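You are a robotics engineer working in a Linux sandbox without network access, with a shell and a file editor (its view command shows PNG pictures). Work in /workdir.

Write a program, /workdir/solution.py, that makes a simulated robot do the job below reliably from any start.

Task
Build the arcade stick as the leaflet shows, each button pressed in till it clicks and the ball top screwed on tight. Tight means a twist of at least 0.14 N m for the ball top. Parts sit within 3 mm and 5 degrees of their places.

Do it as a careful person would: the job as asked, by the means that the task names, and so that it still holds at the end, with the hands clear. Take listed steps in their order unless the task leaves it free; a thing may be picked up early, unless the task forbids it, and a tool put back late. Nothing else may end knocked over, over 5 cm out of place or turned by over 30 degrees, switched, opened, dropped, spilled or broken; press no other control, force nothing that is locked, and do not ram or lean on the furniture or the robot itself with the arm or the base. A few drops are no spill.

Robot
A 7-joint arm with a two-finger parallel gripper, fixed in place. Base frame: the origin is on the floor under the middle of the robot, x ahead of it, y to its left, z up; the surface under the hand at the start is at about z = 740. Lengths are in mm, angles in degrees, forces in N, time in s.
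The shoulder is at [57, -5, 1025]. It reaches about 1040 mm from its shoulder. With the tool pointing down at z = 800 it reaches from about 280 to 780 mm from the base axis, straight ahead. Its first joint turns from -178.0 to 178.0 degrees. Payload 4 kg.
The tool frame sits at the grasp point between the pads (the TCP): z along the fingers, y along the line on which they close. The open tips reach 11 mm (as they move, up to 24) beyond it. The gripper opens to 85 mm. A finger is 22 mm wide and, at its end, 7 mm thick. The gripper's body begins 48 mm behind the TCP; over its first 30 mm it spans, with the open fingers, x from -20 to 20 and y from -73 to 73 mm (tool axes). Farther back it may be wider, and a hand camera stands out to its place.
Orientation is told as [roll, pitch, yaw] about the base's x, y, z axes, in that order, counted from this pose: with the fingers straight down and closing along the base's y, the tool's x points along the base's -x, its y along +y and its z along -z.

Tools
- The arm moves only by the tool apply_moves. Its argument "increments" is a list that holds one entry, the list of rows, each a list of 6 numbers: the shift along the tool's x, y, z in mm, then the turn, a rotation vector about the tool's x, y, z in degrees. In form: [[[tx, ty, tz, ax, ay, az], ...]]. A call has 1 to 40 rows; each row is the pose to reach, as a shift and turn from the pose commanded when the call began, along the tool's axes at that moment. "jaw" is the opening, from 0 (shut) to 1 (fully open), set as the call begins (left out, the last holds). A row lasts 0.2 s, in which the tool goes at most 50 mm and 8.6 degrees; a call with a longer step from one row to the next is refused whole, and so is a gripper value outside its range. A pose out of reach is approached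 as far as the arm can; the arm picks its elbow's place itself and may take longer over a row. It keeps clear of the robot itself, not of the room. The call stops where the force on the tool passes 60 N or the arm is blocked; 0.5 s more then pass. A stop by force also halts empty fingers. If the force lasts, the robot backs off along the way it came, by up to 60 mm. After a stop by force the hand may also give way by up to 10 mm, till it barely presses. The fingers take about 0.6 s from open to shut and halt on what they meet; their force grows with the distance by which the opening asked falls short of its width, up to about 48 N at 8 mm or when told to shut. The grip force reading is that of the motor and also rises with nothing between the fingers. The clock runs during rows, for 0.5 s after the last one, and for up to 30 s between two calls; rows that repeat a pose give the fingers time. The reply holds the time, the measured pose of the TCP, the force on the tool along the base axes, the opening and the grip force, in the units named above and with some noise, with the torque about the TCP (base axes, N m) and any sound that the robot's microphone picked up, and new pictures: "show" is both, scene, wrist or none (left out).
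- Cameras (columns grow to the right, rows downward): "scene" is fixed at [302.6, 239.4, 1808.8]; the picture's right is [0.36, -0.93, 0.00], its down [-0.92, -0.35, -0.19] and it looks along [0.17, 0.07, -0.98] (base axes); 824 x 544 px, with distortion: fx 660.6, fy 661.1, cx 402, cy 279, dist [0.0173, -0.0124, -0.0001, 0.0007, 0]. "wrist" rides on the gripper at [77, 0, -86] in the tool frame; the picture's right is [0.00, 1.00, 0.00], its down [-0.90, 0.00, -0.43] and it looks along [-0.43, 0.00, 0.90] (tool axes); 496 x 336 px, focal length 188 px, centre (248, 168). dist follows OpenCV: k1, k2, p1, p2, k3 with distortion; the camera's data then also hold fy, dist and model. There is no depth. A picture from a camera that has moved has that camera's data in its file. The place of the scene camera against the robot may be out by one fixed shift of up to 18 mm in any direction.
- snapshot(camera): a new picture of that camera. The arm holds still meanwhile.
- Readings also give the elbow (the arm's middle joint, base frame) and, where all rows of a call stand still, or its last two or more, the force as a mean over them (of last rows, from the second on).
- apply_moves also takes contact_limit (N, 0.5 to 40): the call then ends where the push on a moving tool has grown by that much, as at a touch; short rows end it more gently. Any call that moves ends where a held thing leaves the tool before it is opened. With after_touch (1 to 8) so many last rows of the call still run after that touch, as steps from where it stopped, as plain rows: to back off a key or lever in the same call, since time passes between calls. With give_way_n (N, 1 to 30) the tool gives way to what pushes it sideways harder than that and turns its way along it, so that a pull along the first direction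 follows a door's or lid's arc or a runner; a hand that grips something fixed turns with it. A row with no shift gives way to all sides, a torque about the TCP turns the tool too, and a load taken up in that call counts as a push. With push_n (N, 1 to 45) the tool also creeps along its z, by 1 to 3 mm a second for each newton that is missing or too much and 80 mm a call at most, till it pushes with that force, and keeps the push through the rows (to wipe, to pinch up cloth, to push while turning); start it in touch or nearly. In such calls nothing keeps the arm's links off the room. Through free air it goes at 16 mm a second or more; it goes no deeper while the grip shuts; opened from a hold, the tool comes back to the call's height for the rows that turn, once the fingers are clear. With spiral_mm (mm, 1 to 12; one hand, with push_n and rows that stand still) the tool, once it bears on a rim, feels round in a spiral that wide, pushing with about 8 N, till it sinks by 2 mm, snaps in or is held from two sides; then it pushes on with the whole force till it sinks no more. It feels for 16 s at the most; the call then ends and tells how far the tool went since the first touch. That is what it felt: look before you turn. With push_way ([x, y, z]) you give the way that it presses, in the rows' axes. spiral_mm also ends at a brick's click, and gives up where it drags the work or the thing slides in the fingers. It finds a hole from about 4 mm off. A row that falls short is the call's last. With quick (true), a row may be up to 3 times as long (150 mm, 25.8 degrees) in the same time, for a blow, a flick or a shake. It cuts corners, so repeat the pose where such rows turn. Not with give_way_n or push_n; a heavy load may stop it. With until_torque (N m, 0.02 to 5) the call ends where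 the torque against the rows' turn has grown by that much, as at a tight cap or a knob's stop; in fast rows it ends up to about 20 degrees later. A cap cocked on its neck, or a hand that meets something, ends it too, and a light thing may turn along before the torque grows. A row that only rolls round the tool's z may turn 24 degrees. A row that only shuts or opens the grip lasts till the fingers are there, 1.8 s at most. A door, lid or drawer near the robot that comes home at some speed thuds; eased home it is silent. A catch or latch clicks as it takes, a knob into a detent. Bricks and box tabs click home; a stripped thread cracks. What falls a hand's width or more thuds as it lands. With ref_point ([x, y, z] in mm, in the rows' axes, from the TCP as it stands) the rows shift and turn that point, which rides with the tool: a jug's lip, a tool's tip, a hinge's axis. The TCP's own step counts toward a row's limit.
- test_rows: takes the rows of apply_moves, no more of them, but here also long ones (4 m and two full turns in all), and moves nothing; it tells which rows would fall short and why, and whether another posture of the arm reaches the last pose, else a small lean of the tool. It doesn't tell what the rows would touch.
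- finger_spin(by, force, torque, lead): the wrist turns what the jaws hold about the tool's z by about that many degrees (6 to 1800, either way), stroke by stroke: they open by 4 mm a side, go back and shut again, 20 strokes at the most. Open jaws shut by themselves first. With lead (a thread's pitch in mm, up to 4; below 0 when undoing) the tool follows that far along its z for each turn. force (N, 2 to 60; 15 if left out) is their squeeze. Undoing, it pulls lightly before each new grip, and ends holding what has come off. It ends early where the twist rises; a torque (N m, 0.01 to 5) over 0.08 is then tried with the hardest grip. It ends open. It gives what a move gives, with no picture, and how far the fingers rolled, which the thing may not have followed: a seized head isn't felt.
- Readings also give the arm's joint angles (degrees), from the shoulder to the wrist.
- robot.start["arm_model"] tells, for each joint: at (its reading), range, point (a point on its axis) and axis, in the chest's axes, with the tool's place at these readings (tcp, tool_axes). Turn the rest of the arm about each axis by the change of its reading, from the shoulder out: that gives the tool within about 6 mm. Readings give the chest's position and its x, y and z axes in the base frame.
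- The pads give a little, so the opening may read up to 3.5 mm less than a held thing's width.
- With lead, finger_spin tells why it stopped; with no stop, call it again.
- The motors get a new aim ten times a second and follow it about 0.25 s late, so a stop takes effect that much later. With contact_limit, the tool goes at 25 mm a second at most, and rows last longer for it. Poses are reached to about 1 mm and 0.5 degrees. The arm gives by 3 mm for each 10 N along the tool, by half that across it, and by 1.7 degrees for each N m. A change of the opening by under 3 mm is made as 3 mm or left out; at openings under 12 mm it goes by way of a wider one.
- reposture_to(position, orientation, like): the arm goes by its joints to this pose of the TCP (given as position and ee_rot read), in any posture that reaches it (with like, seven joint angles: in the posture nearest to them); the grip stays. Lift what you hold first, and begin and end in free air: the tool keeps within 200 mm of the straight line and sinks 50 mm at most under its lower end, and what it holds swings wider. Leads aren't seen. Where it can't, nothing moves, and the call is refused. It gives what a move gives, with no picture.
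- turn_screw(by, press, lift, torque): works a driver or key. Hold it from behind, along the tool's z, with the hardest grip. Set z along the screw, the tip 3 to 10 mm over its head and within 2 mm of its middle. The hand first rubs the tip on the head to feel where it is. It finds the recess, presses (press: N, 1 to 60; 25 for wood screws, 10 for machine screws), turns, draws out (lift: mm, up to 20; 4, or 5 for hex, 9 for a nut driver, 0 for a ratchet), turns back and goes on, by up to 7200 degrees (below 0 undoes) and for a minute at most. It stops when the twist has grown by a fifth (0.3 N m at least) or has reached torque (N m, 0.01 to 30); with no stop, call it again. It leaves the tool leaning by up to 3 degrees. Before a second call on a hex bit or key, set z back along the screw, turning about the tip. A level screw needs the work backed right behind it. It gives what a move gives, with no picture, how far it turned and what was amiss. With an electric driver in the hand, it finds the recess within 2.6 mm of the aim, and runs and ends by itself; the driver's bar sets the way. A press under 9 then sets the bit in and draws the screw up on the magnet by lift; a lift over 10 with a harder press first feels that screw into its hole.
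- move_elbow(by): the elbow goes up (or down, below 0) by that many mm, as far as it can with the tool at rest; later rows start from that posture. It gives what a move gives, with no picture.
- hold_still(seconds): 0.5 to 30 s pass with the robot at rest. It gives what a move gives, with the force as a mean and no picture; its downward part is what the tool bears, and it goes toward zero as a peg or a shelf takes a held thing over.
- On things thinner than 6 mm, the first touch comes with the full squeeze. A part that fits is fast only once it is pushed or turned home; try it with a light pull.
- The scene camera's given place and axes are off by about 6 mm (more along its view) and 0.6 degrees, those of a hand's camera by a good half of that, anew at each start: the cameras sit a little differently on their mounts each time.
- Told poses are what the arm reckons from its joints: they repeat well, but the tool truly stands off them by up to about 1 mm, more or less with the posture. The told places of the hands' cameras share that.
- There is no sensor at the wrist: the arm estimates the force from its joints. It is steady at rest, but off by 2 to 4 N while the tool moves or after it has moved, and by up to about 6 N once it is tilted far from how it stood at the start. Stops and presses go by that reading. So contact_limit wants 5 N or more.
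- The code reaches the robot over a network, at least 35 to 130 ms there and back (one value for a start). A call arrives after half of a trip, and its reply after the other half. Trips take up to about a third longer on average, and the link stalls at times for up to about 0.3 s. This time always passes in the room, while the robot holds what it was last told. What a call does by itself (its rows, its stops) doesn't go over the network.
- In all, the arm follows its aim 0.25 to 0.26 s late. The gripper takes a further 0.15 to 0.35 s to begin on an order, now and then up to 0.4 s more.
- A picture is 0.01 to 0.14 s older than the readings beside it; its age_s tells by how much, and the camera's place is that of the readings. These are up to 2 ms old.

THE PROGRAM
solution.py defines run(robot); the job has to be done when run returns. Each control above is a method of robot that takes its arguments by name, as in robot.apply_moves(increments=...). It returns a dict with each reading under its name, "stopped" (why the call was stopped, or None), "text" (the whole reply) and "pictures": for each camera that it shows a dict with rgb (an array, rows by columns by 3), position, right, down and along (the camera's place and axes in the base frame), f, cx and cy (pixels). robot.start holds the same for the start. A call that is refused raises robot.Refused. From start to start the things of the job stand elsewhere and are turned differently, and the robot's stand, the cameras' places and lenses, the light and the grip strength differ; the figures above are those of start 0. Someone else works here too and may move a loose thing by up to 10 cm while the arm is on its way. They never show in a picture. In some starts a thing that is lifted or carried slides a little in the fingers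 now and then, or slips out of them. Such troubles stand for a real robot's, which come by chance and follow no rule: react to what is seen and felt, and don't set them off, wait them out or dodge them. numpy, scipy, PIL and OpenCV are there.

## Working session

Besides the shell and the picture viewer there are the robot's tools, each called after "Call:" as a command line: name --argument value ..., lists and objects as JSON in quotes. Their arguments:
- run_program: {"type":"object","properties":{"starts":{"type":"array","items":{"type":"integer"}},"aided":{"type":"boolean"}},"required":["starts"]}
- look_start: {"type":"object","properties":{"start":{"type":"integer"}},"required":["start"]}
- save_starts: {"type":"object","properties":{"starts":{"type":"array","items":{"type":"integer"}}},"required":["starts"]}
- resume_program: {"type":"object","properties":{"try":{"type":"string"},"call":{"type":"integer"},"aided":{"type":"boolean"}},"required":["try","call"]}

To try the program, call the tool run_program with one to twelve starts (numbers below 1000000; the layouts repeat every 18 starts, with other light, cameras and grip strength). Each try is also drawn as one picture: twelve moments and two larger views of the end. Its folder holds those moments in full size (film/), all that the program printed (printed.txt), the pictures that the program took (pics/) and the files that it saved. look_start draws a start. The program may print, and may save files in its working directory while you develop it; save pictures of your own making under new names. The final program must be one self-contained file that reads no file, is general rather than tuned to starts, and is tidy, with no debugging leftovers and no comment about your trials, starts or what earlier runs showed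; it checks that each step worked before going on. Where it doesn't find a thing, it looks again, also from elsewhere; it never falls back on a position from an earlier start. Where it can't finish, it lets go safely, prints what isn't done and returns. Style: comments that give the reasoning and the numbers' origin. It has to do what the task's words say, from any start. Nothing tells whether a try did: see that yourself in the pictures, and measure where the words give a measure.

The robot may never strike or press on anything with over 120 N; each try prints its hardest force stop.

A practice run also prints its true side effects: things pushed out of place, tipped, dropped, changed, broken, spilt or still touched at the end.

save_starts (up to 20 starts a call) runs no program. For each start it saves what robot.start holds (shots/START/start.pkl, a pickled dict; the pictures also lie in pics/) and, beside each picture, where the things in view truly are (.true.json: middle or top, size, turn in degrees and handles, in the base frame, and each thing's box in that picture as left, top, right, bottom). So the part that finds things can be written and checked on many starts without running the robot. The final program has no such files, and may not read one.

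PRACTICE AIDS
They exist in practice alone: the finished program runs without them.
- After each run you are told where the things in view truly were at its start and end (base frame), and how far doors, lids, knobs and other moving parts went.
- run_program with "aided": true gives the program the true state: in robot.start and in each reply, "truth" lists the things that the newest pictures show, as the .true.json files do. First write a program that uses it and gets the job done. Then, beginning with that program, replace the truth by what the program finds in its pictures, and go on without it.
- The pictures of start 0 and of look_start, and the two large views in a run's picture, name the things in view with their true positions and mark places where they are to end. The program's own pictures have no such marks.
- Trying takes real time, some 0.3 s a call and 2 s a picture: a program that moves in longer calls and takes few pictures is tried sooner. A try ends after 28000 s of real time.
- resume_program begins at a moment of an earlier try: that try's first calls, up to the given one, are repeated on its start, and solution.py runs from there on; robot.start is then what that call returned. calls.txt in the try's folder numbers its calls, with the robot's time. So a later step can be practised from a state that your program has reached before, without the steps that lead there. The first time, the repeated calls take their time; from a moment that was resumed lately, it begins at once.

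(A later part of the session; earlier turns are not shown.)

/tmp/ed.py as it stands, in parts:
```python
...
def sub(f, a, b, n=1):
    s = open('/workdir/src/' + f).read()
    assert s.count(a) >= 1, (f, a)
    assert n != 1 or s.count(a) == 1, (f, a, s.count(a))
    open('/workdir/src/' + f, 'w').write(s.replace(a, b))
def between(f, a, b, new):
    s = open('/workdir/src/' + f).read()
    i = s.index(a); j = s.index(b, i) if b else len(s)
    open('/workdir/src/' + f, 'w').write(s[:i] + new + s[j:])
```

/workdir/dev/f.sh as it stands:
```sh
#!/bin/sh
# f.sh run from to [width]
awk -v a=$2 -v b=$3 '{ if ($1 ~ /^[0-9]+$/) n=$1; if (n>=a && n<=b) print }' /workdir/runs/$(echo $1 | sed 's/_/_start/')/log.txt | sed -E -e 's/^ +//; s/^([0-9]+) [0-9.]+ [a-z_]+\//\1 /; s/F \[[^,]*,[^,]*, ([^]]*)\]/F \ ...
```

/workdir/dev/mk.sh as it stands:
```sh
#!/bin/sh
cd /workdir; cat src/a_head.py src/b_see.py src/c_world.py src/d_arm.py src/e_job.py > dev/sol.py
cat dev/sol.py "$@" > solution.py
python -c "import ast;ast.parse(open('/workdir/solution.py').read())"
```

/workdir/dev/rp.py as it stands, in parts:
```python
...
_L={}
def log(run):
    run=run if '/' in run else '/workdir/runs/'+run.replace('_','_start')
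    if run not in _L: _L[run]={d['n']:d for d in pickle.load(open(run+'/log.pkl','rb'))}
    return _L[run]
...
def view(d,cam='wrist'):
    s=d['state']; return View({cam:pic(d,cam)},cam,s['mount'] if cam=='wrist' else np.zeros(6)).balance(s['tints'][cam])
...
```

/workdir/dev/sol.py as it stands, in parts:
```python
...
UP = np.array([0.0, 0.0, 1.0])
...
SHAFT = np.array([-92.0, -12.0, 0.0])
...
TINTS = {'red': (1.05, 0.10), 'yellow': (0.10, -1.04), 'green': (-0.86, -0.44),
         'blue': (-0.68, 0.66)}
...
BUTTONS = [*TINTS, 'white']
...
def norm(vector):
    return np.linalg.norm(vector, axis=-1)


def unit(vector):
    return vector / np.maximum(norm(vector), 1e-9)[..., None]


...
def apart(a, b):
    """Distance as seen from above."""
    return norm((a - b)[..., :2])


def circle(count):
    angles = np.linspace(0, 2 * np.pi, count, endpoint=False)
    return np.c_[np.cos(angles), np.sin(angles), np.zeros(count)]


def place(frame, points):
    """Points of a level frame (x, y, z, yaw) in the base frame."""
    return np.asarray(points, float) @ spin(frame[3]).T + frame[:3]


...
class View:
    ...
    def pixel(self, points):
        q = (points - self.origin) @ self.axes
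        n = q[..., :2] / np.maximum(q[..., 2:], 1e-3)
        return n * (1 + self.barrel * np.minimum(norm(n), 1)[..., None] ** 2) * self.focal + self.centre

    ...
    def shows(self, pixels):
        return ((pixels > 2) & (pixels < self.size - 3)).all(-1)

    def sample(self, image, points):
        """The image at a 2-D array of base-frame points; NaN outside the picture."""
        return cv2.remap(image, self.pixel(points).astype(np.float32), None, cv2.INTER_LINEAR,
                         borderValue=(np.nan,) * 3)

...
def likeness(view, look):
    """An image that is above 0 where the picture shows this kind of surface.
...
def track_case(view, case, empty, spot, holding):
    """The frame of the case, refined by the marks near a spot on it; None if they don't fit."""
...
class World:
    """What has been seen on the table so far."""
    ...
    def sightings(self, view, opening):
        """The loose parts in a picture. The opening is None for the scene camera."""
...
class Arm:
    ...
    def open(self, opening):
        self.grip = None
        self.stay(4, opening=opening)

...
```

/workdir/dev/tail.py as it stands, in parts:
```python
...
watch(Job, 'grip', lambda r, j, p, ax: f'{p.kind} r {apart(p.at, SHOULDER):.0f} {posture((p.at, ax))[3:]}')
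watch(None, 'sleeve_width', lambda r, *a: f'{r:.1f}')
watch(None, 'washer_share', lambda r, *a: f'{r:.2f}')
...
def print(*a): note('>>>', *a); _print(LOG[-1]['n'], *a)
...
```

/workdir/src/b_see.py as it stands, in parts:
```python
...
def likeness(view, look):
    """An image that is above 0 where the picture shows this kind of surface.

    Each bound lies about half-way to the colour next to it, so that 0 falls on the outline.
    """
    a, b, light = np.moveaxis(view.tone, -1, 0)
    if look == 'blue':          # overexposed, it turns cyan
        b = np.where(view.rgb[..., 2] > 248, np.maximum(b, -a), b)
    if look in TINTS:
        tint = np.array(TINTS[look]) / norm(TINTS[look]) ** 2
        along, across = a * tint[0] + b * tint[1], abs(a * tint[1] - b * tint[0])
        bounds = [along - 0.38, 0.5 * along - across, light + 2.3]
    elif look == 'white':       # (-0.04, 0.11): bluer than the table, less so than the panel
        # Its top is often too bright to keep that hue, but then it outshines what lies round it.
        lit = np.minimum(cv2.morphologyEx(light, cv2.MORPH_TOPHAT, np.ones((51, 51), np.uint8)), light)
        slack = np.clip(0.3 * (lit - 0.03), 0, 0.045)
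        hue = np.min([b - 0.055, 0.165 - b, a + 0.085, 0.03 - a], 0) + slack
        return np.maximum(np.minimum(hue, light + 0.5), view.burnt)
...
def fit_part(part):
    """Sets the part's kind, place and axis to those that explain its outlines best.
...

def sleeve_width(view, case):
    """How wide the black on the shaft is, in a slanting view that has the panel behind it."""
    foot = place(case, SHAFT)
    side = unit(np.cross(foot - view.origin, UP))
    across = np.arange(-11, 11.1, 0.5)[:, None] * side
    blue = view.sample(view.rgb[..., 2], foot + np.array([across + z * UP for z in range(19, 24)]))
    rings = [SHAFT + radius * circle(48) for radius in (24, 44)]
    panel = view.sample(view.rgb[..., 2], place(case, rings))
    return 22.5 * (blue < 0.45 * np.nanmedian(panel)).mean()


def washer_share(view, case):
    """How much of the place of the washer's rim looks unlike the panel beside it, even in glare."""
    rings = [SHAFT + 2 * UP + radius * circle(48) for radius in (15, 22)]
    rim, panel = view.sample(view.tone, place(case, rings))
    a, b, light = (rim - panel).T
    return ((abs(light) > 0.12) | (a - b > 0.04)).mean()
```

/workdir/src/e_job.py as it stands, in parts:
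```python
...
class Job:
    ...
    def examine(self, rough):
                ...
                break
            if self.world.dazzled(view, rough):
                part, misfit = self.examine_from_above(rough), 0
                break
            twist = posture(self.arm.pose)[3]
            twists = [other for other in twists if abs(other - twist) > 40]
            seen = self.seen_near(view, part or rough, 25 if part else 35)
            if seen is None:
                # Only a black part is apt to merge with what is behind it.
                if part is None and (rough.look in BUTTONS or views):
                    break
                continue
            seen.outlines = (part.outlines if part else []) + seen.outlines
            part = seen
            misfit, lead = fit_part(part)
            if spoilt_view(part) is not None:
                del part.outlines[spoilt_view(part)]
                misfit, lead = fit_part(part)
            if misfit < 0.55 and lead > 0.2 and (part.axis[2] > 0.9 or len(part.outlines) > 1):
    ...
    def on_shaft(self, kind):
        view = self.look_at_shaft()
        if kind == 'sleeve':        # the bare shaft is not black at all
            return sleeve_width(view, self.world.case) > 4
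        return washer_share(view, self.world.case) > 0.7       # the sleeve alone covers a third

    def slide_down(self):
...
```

View /workdir/runs/043_start1045/film.png

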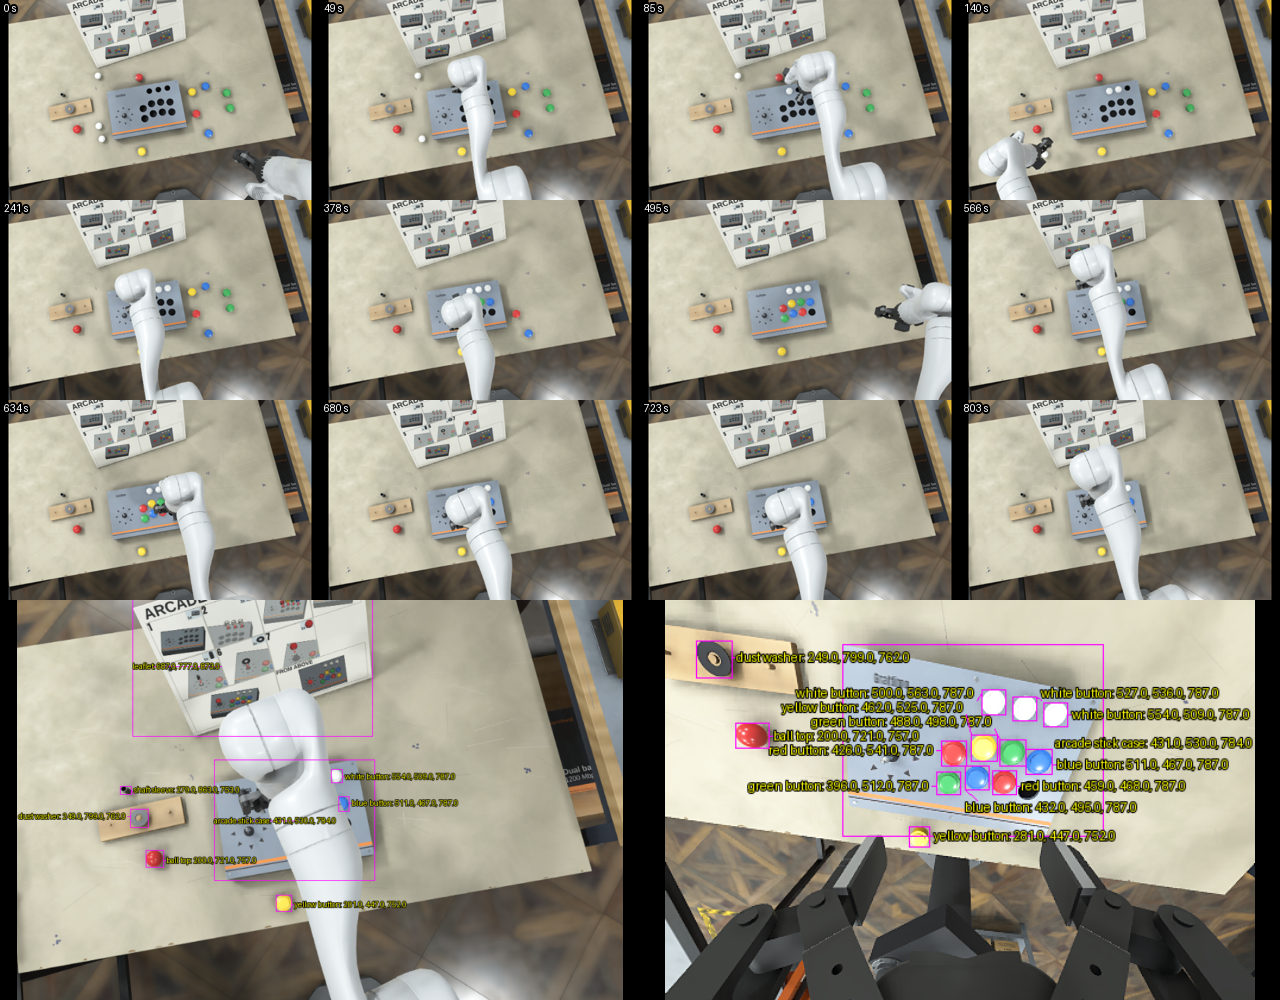

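```bash
cd /workdir && sh dev/f.sh 043_1045 203 242 170; cat > /tmp/a.py <<'EOF'
from rp import *
L=log('043_1045')
T=np.array([281,447,756.])
out=[]
for n,d in L.items():
    if 200<n<243 and 'pictures' in d and 'wrist' in d['pictures'] and 'state' in d:
        v=view(d); px=v.pixel(T)
        if v.shows(px) and 'examine' in d['tag']:
            im=likeness(v,'yellow'); x,y=px.round().astype(int)
            a=cv2.resize(v.rgb[max(y-45,0):y+45,max(x-45,0):x+45].astype(np.uint8),(270,270))
            b=cv2.resize(((im>0)*255).astype(np.uint8)[max(y-45,0):y+45,max(x-45,0):x+45],(270,270))
            out.append(np.vstack([a,np.dstack([b]*3)])); print(n,d['tag'][-40:],v.rgb[y-3,x],v.tone[y-3,x].round(2).tolist(), d['state']['tints'])
cv2.imwrite('/tmp/m.png',np.hstack(out[:5])[...,::-1])
EOF
./py /tmp/a.py
```

```text
203 let_go/open/stay [459.2, 468.4, 821.8] F -0.1 w 39.6  
204 let_go/rise/go [458.9, 468.6, 852.3] F -1.2 w 39.6  
205 press/travel [459.2, 468.7, 849.4] F -0.1 w 39.6  
206 press/stay [459.1, 468.6, 849.4] F 0.3 w 0.0  
207 press/feel/go [459.3, 469.2, 826.0] F 0.6 w 0.0 TOUCH
208 press/push/stay [458.9, 469.1, 825.2] F 24.1 w 0.0  {'heard': 'snap'}
209 press/rise/go [459.9, 469.2, 864.0] F -1.4 w 0.0  
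211 examine/look [288.1, 459.7, 830.9] F 0.4 w 84.8  
212 search/look [393.0, 473.9, 911.0] F 0.5 w 85.2  
214 examine/look [286.3, 450.1, 830.3] F -1.5 w 84.8  
215 search/look [229.9, 554.2, 910.7] F -0.5 w 84.8  
216 search/look [275.1, 703.9, 909.5] F -1.3 w 84.8  
217 search/look [47.6, 735.8, 909.5] F -0.5 w 84.8  
218 search/look [482.7, 602.9, 908.4] F -0.3 w 84.8  
219 search/look [648.3, 442.6, 908.7] F -0.9 w 84.8  
220 search/look [523.3, 348.6, 910.7] F -0.3 w 84.8  
221 search/look [379.1, 240.7, 910.5] F -0.9 w 84.8  
222 search/look [608.7, 188.8, 910.0] F 0.1 w 84.8  
223 search/look [757.3, 238.4, 908.6] F -1.3 w 85.2  
224 search/look [640.0, 9.0, 910.2] F -0.6 w 84.8  
>>> button 11 (yellow): no yellow part is to be seen
225 rise/go [640.1, 9.0, 950.0] F -0.9 w 84.8  
226 look [480.2, 437.5, 873.3] F -1.4 w 85.2  
SHOWS_BUTTON False (10, 'yellow')
228 examine/look [289.2, 460.1, 831.0] F -0.1 w 84.8  
229 search/look [392.9, 474.4, 912.2] F 0.1 w 84.8  
231 examine/look [285.6, 449.9, 830.7] F -0.9 w 84.8  
232 search/look [229.5, 554.7, 911.6] F -1.4 w 84.8  
233 search/look [275.6, 704.4, 909.1] F 0.2 w 85.2  
234 search/look [47.8, 736.0, 909.3] F -0.6 w 85.2  
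235 search/look [483.4, 604.4, 909.0] F -0.5 w 84.8  
236 search/look [648.3, 443.8, 909.9] F -0.3 w 84.8  
237 search/look [523.4, 349.8, 911.1] F -0.1 w 85.2  
238 search/look [379.6, 241.6, 911.4] F -0.4 w 84.8  
239 search/look [608.5, 189.0, 910.4] F 0.1 w 85.2  
240 search/look [756.8, 239.5, 908.8] F -1.3 w 84.8  
241 search/look [639.7, 10.2, 910.7] F -0.8 w 84.8  
>>> button 11 (yellow): no yellow part is to be seen
242 rise/go [639.6, 10.1, 950.1] F -1.8 w 84.8  
211 tton/fetch/locate/examine/look_at/travel [248. 244. 144.] [-0.009999999776482582, -0.4000000059604645, 0.11999999731779099] {'wrist': array([ 0. , -0.1]), 'scene': array([ 0. , -0.1])}
214 tton/fetch/locate/examine/look_at/travel [255. 254. 149.] [-0.019999999552965164, -0.4099999964237213, 0.10999999940395355] {'wrist': array([ 0. , -0.1]), 'scene': array([ 0. , -0.1])}
228 tton/fetch/locate/examine/look_at/travel [252. 252. 151.] [-0.029999999329447746, -0.38999998569488525, 0.10000000149011612] {'wrist': array([ 0. , -0.1]), 'scene': array([ 0. , -0.1])}
231 tton/fetch/locate/examine/look_at/travel [254. 254. 148.] [-0.029999999329447746, -0.4099999964237213, 0.12999999523162842] {'wrist': array([ 0. , -0.1]), 'scene': array([ 0. , -0.1])}
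```

View /tmp/m.png

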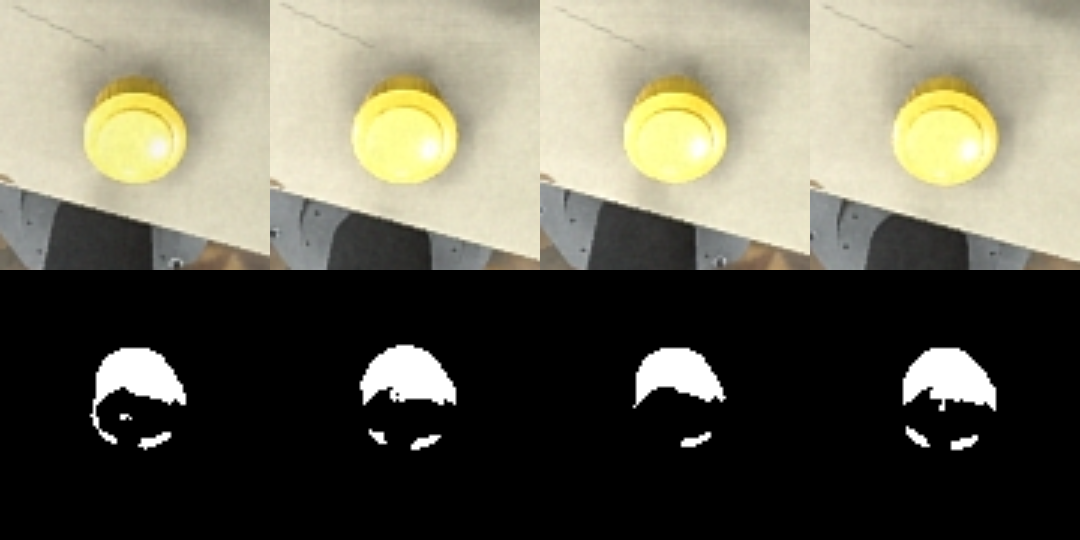

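```bash
cd /workdir && grep -h SLEEVE_WIDTH runs/*/log.txt | awk '{print $2}' | sort -n | tr '\n' ' '; echo; grep -h WASHER_SHARE runs/*/log.txt | awk '{print $2}' | sort -n | tr '\n' ' '; cat > /tmp/a.py <<'EOF'
from rp import *
import glob,re
items=[]
for f in sorted(glob.glob('/workdir/runs/*/log.txt')):
    n=None
    for line in open(f):
        m=re.match(r'\s+(\d+) ',line)
        if m: n=int(m.group(1))
        if line.startswith('SLEEVE_WIDTH'): items.append((float(line.split()[1]),f[:-8],n))
items.sort(); pickle.dump(items,open('/tmp/sl.pkl','wb'))
sel=[i for i in items if i[0]>0][:14]+[i for i in items if i[0]==0][:2]+items[-2:]
out=[]
for w,run,n in sel:
    d=log(run)[n]; v=view(d); _L=None
    case=track_case(v,d['state']['case'],[],SHAFT,False)
    if case is None: case=d['state']['case']
    x,y=v.pixel(place(case,SHAFT+20*UP)).round().astype(int)
    a=cv2.resize(v.rgb[max(y-50,0):y+50,x-50:x+50].astype(np.uint8),(200,200)).copy()
    cv2.putText(a,f'{w} {run[14:].replace("_start","_")} {n}',(2,12),0,.42,(255,255,0),1); out.append(a)
cv2.imwrite('/tmp/m.png',np.vstack([np.hstack(out[i:i+6]) for i in (0,6,12)])[...,::-1])
EOF
./py /tmp/a.py
```

```text
0.0 0.0 0.0 0.0 0.0 0.0 0.0 0.0 0.0 0.0 0.0 0.0 0.1 0.1 0.2 0.5 0.6 0.7 0.7 0.8 0.9 1.3 1.5 2.0 2.1 2.2 2.4 3.0 3.1 4.5 4.6 5.8 7.2 7.4 7.6 7.7 7.7 7.7 7.8 8.1 8.1 8.2 8.3 8.3 8.3 8.5 8.6 8.7 8.7 8.7 8.9 8.9 8.9 9.0 9.0 9.1 9.1 9.3 9.3 9.3 9.3 9.4 9.4 9.4 9.4 9.5 9.5 9.6 9.6 9.7 9.7 9.7 9.8 9.8 9.8 9.9 9.9 10.0 10.0 10.0 10.1 10.1 10.1 10.3 10.3 10.4 10.5 10.5 10.5 10.5 10.6 10.7 10.8 10.9 11.0 11.0 11.0 11.2 11.8 12.1 12.2 12.2 12.5 12.9 12.9 13.2 13.5 13.7 14.2 19.5 
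0.15 0.15 0.15 0.15 0.15 0.23 0.27 0.31 0.31 0.31 0.31 0.31 0.31 0.31 0.31 0.42 0.67 0.67 0.67 0.92 0.94 0.94 0.94 0.94 0.94 0.96 0.96 0.96 0.96 0.98 0.98 0.98 1.00 1.00 1.00 1.00 1.00 1.00 1.00 1.00 1.00 1.00 1.00 1.00 1.00 1.00 1.00 1.00 1.00 1.00 1.00 1.00 1.00 1.00 1.00 1.00 1.00 1.00 1.00 1.00 1.00 1.00 1.00 1.00 
```

View /tmp/m.png

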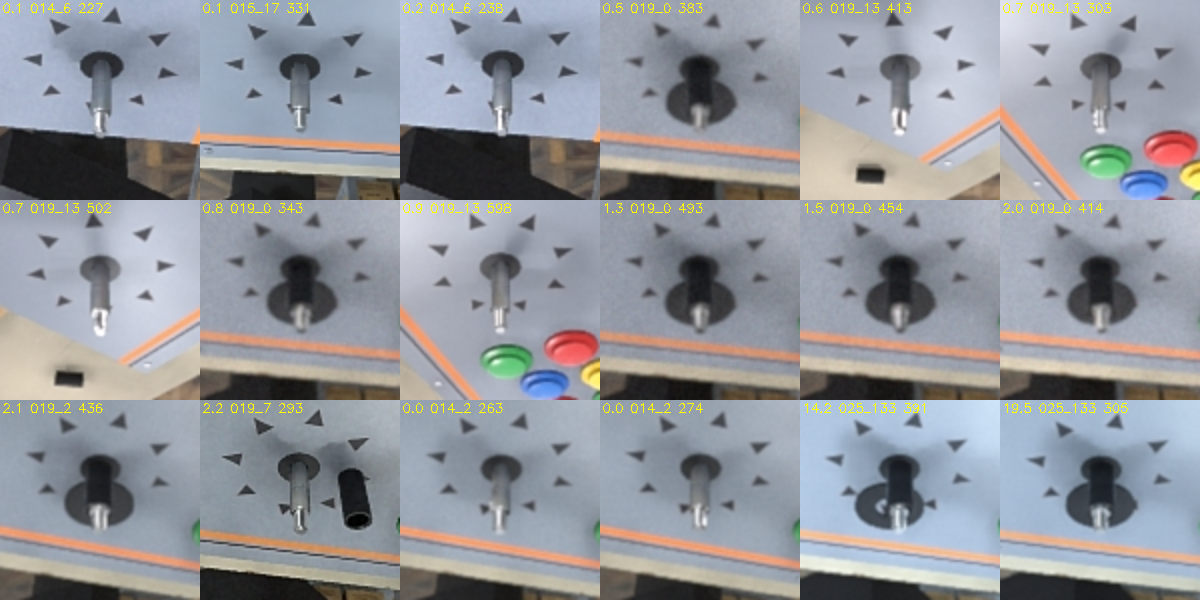

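```bash
cd /workdir && cat > /tmp/a.py <<'EOF'
from rp import *
import rp
items=pickle.load(open('/tmp/sl.pkl','rb'))
items.sort(key=lambda i:i[1]); res=[]
last=None
for w,run,n in items:
    if run!=last: rp._L.clear(); last=run
    d=log(run)[n]
    try: v=view(d)
    except Exception as e: continue
    case=track_case(v,d['state']['case'],[],SHAFT,False)
    if case is None: continue
    foot=place(case,SHAFT); side=unit(np.cross(foot-v.origin,UP))
    across=np.arange(-3.5,3.6,0.5)[:,None]*side
    blue=v.sample(v.rgb[...,2],foot+np.array([across+z*UP for z in range(14,24)]))
    panel=np.nanmedian(v.sample(v.rgb[...,2],place(case,[SHAFT+r*circle(48) for r in (24,44)])))
    x,y=v.pixel(foot+20*UP).round().astype(int)
    a=cv2.resize(v.rgb[max(y-40,0):y+40,x-40:x+40].astype(np.uint8),(160,160)).copy()
    res.append((np.median(blue)/panel,w,run[14:].replace('_start','_'),n,a))
res.sort(key=lambda r:r[0])
print([round(float(r[0]),2) for r in res])
k=np.searchsorted([r[0] for r in res],0.42)
out=[]
for r in res[k-12:k+9]+[r for r in res if r[2]=='043_1047'][:3]:
    a=r[4]; cv2.putText(a,f'{r[0]:.2f} {r[2]}',(2,12),0,.42,(255,255,0),1); out.append(a)
while len(out)<24: out.append(out[0]*0)
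cv2.imwrite('/tmp/m.png',np.vstack([np.hstack(out[i:i+8]) for i in (0,8,16)])[...,::-1])
EOF
./py /tmp/a.py
```

```text
[0.11, 0.15, 0.15, 0.16, 0.17, 0.17, 0.17, 0.18, 0.18, 0.19, 0.19, 0.19, 0.19, 0.19, 0.19, 0.19, 0.19, 0.19, 0.19, 0.19, 0.19, 0.2, 0.2, 0.2, 0.2, 0.2, 0.2, 0.2, 0.2, 0.2, 0.2, 0.2, 0.2, 0.2, 0.2, 0.2, 0.2, 0.2, 0.21, 0.21, 0.21, 0.21, 0.21, 0.21, 0.21, 0.21, 0.21, 0.21, 0.21, 0.22, 0.22, 0.22, 0.22, 0.22, 0.22, 0.22, 0.22, 0.22, 0.22, 0.22, 0.22, 0.22, 0.22, 0.22, 0.22, 0.23, 0.23, 0.23, 0.23, 0.23, 0.23, 0.23, 0.23, 0.23, 0.23, 0.23, 0.23, 0.23, 0.23, 0.24, 0.24, 0.24, 0.24, 0.24, 0.24, 0.24, 0.25, 0.25, 0.28, 0.61, 0.64, 0.65, 0.66, 0.67, 0.68, 0.69, 0.7, 0.7, 0.71, 0.71, 0.72, 0.72, 0.73, 0.73, 0.74, 0.74, 0.74, 0.76, 0.76, 0.81]
```

View /tmp/m.png

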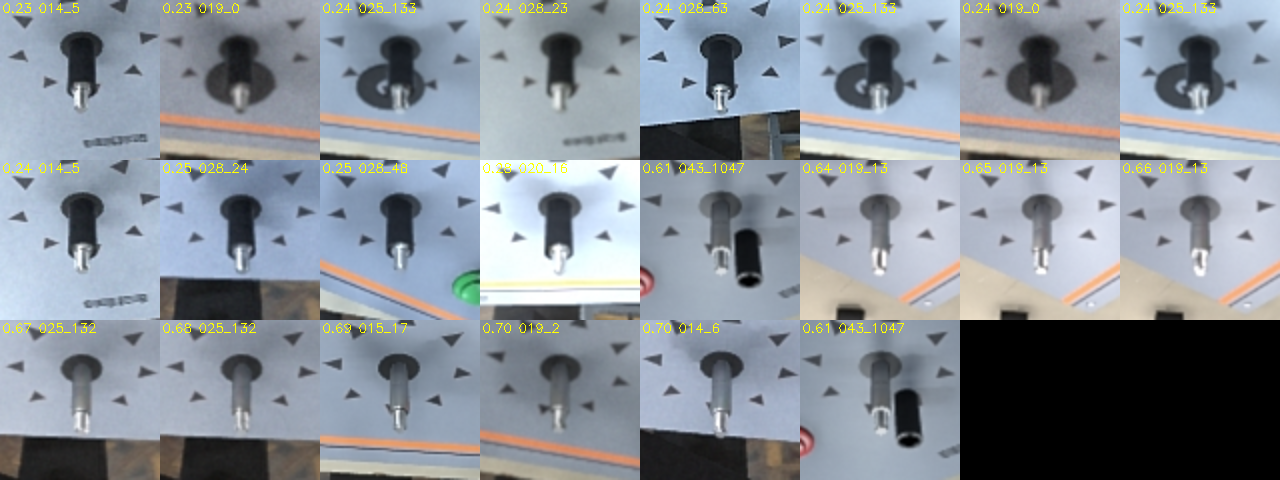

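```bash
cd /workdir && cat > /tmp/e4.py <<'EOF'
import sys; sys.path.insert(0,'/tmp')
from ed import *
between('b_see.py', 'def sleeve_width(view, case):', 'def washer_share', '''def shaft_shade(view, case):
    """How light the shaft is against the panel round it, in a slanting view."""
    foot = place(case, SHAFT)
    side = unit(np.cross(foot - view.origin, UP))
    across = np.arange(-3.5, 3.6, 0.5)[:, None] * side      # clear of what may stand behind it
    shaft = view.sample(view.rgb[..., 2], foot + np.array([across + z * UP for z in range(14, 24)]))
    rings = [SHAFT + radius * circle(48) for radius in (24, 44)]
    return np.median(shaft) / np.nanmedian(view.sample(view.rgb[..., 2], place(case, rings)))


''')
sub('e_job.py', '''        if kind == 'sleeve':        # the bare shaft is not black at all
            return sleeve_width(view, self.world.case) > 4
        return washer_share(view, self.world.case) > 0.7       # the sleeve alone covers a third
''', '''        if kind == 'sleeve':        # it has a shade of about 0.2, the bare metal one of 0.7
            return shaft_shade(view, self.world.case) < 0.42
        return washer_share(view, self.world.case) > 0.8       # the sleeve alone covers a third
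''')
sub('b_see.py', '''    if look in TINTS:
        tint = np.array(TINTS[look]) /''', '''    if look == 'yellow':        # overexposed, it turns pale
        b = b * np.interp(view.rgb[..., 1], (215, 245), (1, 2))
    if look in TINTS:
        tint = np.array(TINTS[look]) /''')
sub('e_job.py', '''                # Only a black part is apt to merge with what is behind it.
                if part is None and (rough.look in BUTTONS or views):
''', '''                # From one side it may be lost in glare, or merge with what is behind it.
                if part is None and views:
''')
EOF
python /tmp/e4.py && sed -i "s/watch(None, 'sleeve_width', lambda r, \*a: f'{r:.1f}')/watch(None, 'shaft_shade', lambda r, *a: f'{r:.2f}')/" dev/tail.py && sh dev/mk.sh && cat > /tmp/a.py <<'EOF'
from rp import *
import rp, glob, sol, clean_v3
new=sol.likeness; res=[]
runs=[f[:-8] for f in sorted(glob.glob('/workdir/runs/*/log.pkl')) if f[14:17]>='025']
for run in runs:
    rp._L.clear(); L=log(run); truth=None
    for n,d in L.items():
        if 'state' not in d or 'wrist' not in d.get('pictures',{}) or 'examine' not in d['tag'] or not d.get('truth'): continue
        v=None
        for t in d['truth']:
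            if t['name']=='yellow button' and t['centre'][2]<760 and t['tilt']<3 and norm(np.array(t['centre'])-d['position'])<170:
                v=v or view(d); T=np.array(t['centre'],float); px=v.pixel(T)
                if not v.shows(px) or px[1]>170: continue
                row=[]
                for f in (clean_v3.likeness,new):
                    sol.likeness=f
                    w=World(d['state']['case']); w.wanted={'yellow'}
                    S=[p for p in w.sightings(v,85) if apart(p.at,T)<25]
                    if not S: row+=[9,9]; continue
                    m,lead=fit_part(S[0]); row+=[m,apart(S[0].at,T)]
                res.append(row)
                if abs(row[0]-row[2])>.1 or row[2]>.55: print(run[14:],n,np.round(row,2).tolist(),v.rgb[int(px[1])-3,int(px[0])],flush=True)
res=np.array(res); print(len(res),np.median(res,0).round(2).tolist(),np.percentile(res,90,axis=0).round(2).tolist())
EOF
timeout 560 ./py /tmp/a.py
```

```text
025_start132 95 [9, 9, 9, 9] [255. 244.  85.]
025_start132 236 [0.39, 1.24, 0.28, 1.39] [201. 170.  45.]
025_start133 265 [0.46, 0.8, 0.3, 0.77] [211. 190.  59.]
025_start138 81 [9, 9, 9, 9] [236. 205.  59.]
028_start21 77 [9, 9, 9, 9] [255. 240. 111.]
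028_start23 98 [0.73, 2.03, 0.3, 0.98] [210. 189.  75.]
028_start23 99 [0.5, 0.62, 0.37, 0.65] [238. 206.  55.]
028_start39 130 [9, 9, 9, 9] [173. 155.  43.]
028_start48 87 [9, 9, 9, 9] [228. 213.  68.]
028_start64 84 [0.4, 1.15, 0.24, 1.0] [249. 243.  99.]
028_start64 115 [9, 9, 9, 9] [225. 223. 104.]
029_start133 221 [0.45, 0.2, 0.27, 0.32] [221. 199.  61.]
029_start199 234 [9, 9, 9, 9] [214. 184.  64.]
029_start202 102 [9, 9, 9, 9] [189. 167.  51.]
029_start209 79 [9, 9, 9, 9] [213. 198.  63.]
029_start209 96 [9, 9, 9, 9] [217. 204.  73.]
029_start215 10 [9, 9, 9, 9] [166. 146.  41.]
029_start215 11 [9, 9, 9, 9] [211. 185.  57.]
043_start1045 104 [9.0, 9.0, 0.27, 1.75] [253. 250. 142.]
043_start1045 105 [0.48, 1.0, 0.34, 0.73] [255. 249. 111.]
043_start1045 214 [9.0, 9.0, 0.27, 1.71] [254. 255. 145.]
043_start1045 231 [9.0, 9.0, 0.26, 1.52] [250. 251. 142.]
043_start1045 244 [9.0, 9.0, 0.28, 2.0] [235. 233. 134.]
043_start1045 248 [9.0, 9.0, 0.24, 1.73] [255. 254. 147.]
043_start1045 263 [9.0, 9.0, 0.27, 1.83] [253. 252. 144.]
043_start1045 267 [9.0, 9.0, 0.31, 2.05] [240. 236. 135.]
043_start1045 285 [9.0, 9.0, 0.26, 2.01] [254. 252. 145.]
043_start1045 302 [9.0, 9.0, 0.27, 1.8] [247. 247. 141.]
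043_start1045 308 [9.0, 9.0, 0.27, 1.78] [255. 255. 153.]
043_start1045 333 [9.0, 9.0, 0.34, 1.78] [239. 237. 138.]
043_start1047 59 [9, 9, 9, 9] [212. 189.  56.]
043_start1047 59 [9, 9, 9, 9] [223. 205.  73.]
043_start1047 60 [9, 9, 9, 9] [192. 168.  52.]
043_start1047 130 [9, 9, 9, 9] [222. 202.  66.]
166 [0.33, 0.91, 0.3, 0.89] [9.0, 9.0, 0.5, 2.03]
```

```bash
cd /workdir && sh dev/mk.sh dev/tail.py dev/drop2.py
```

```text
(no output)
```

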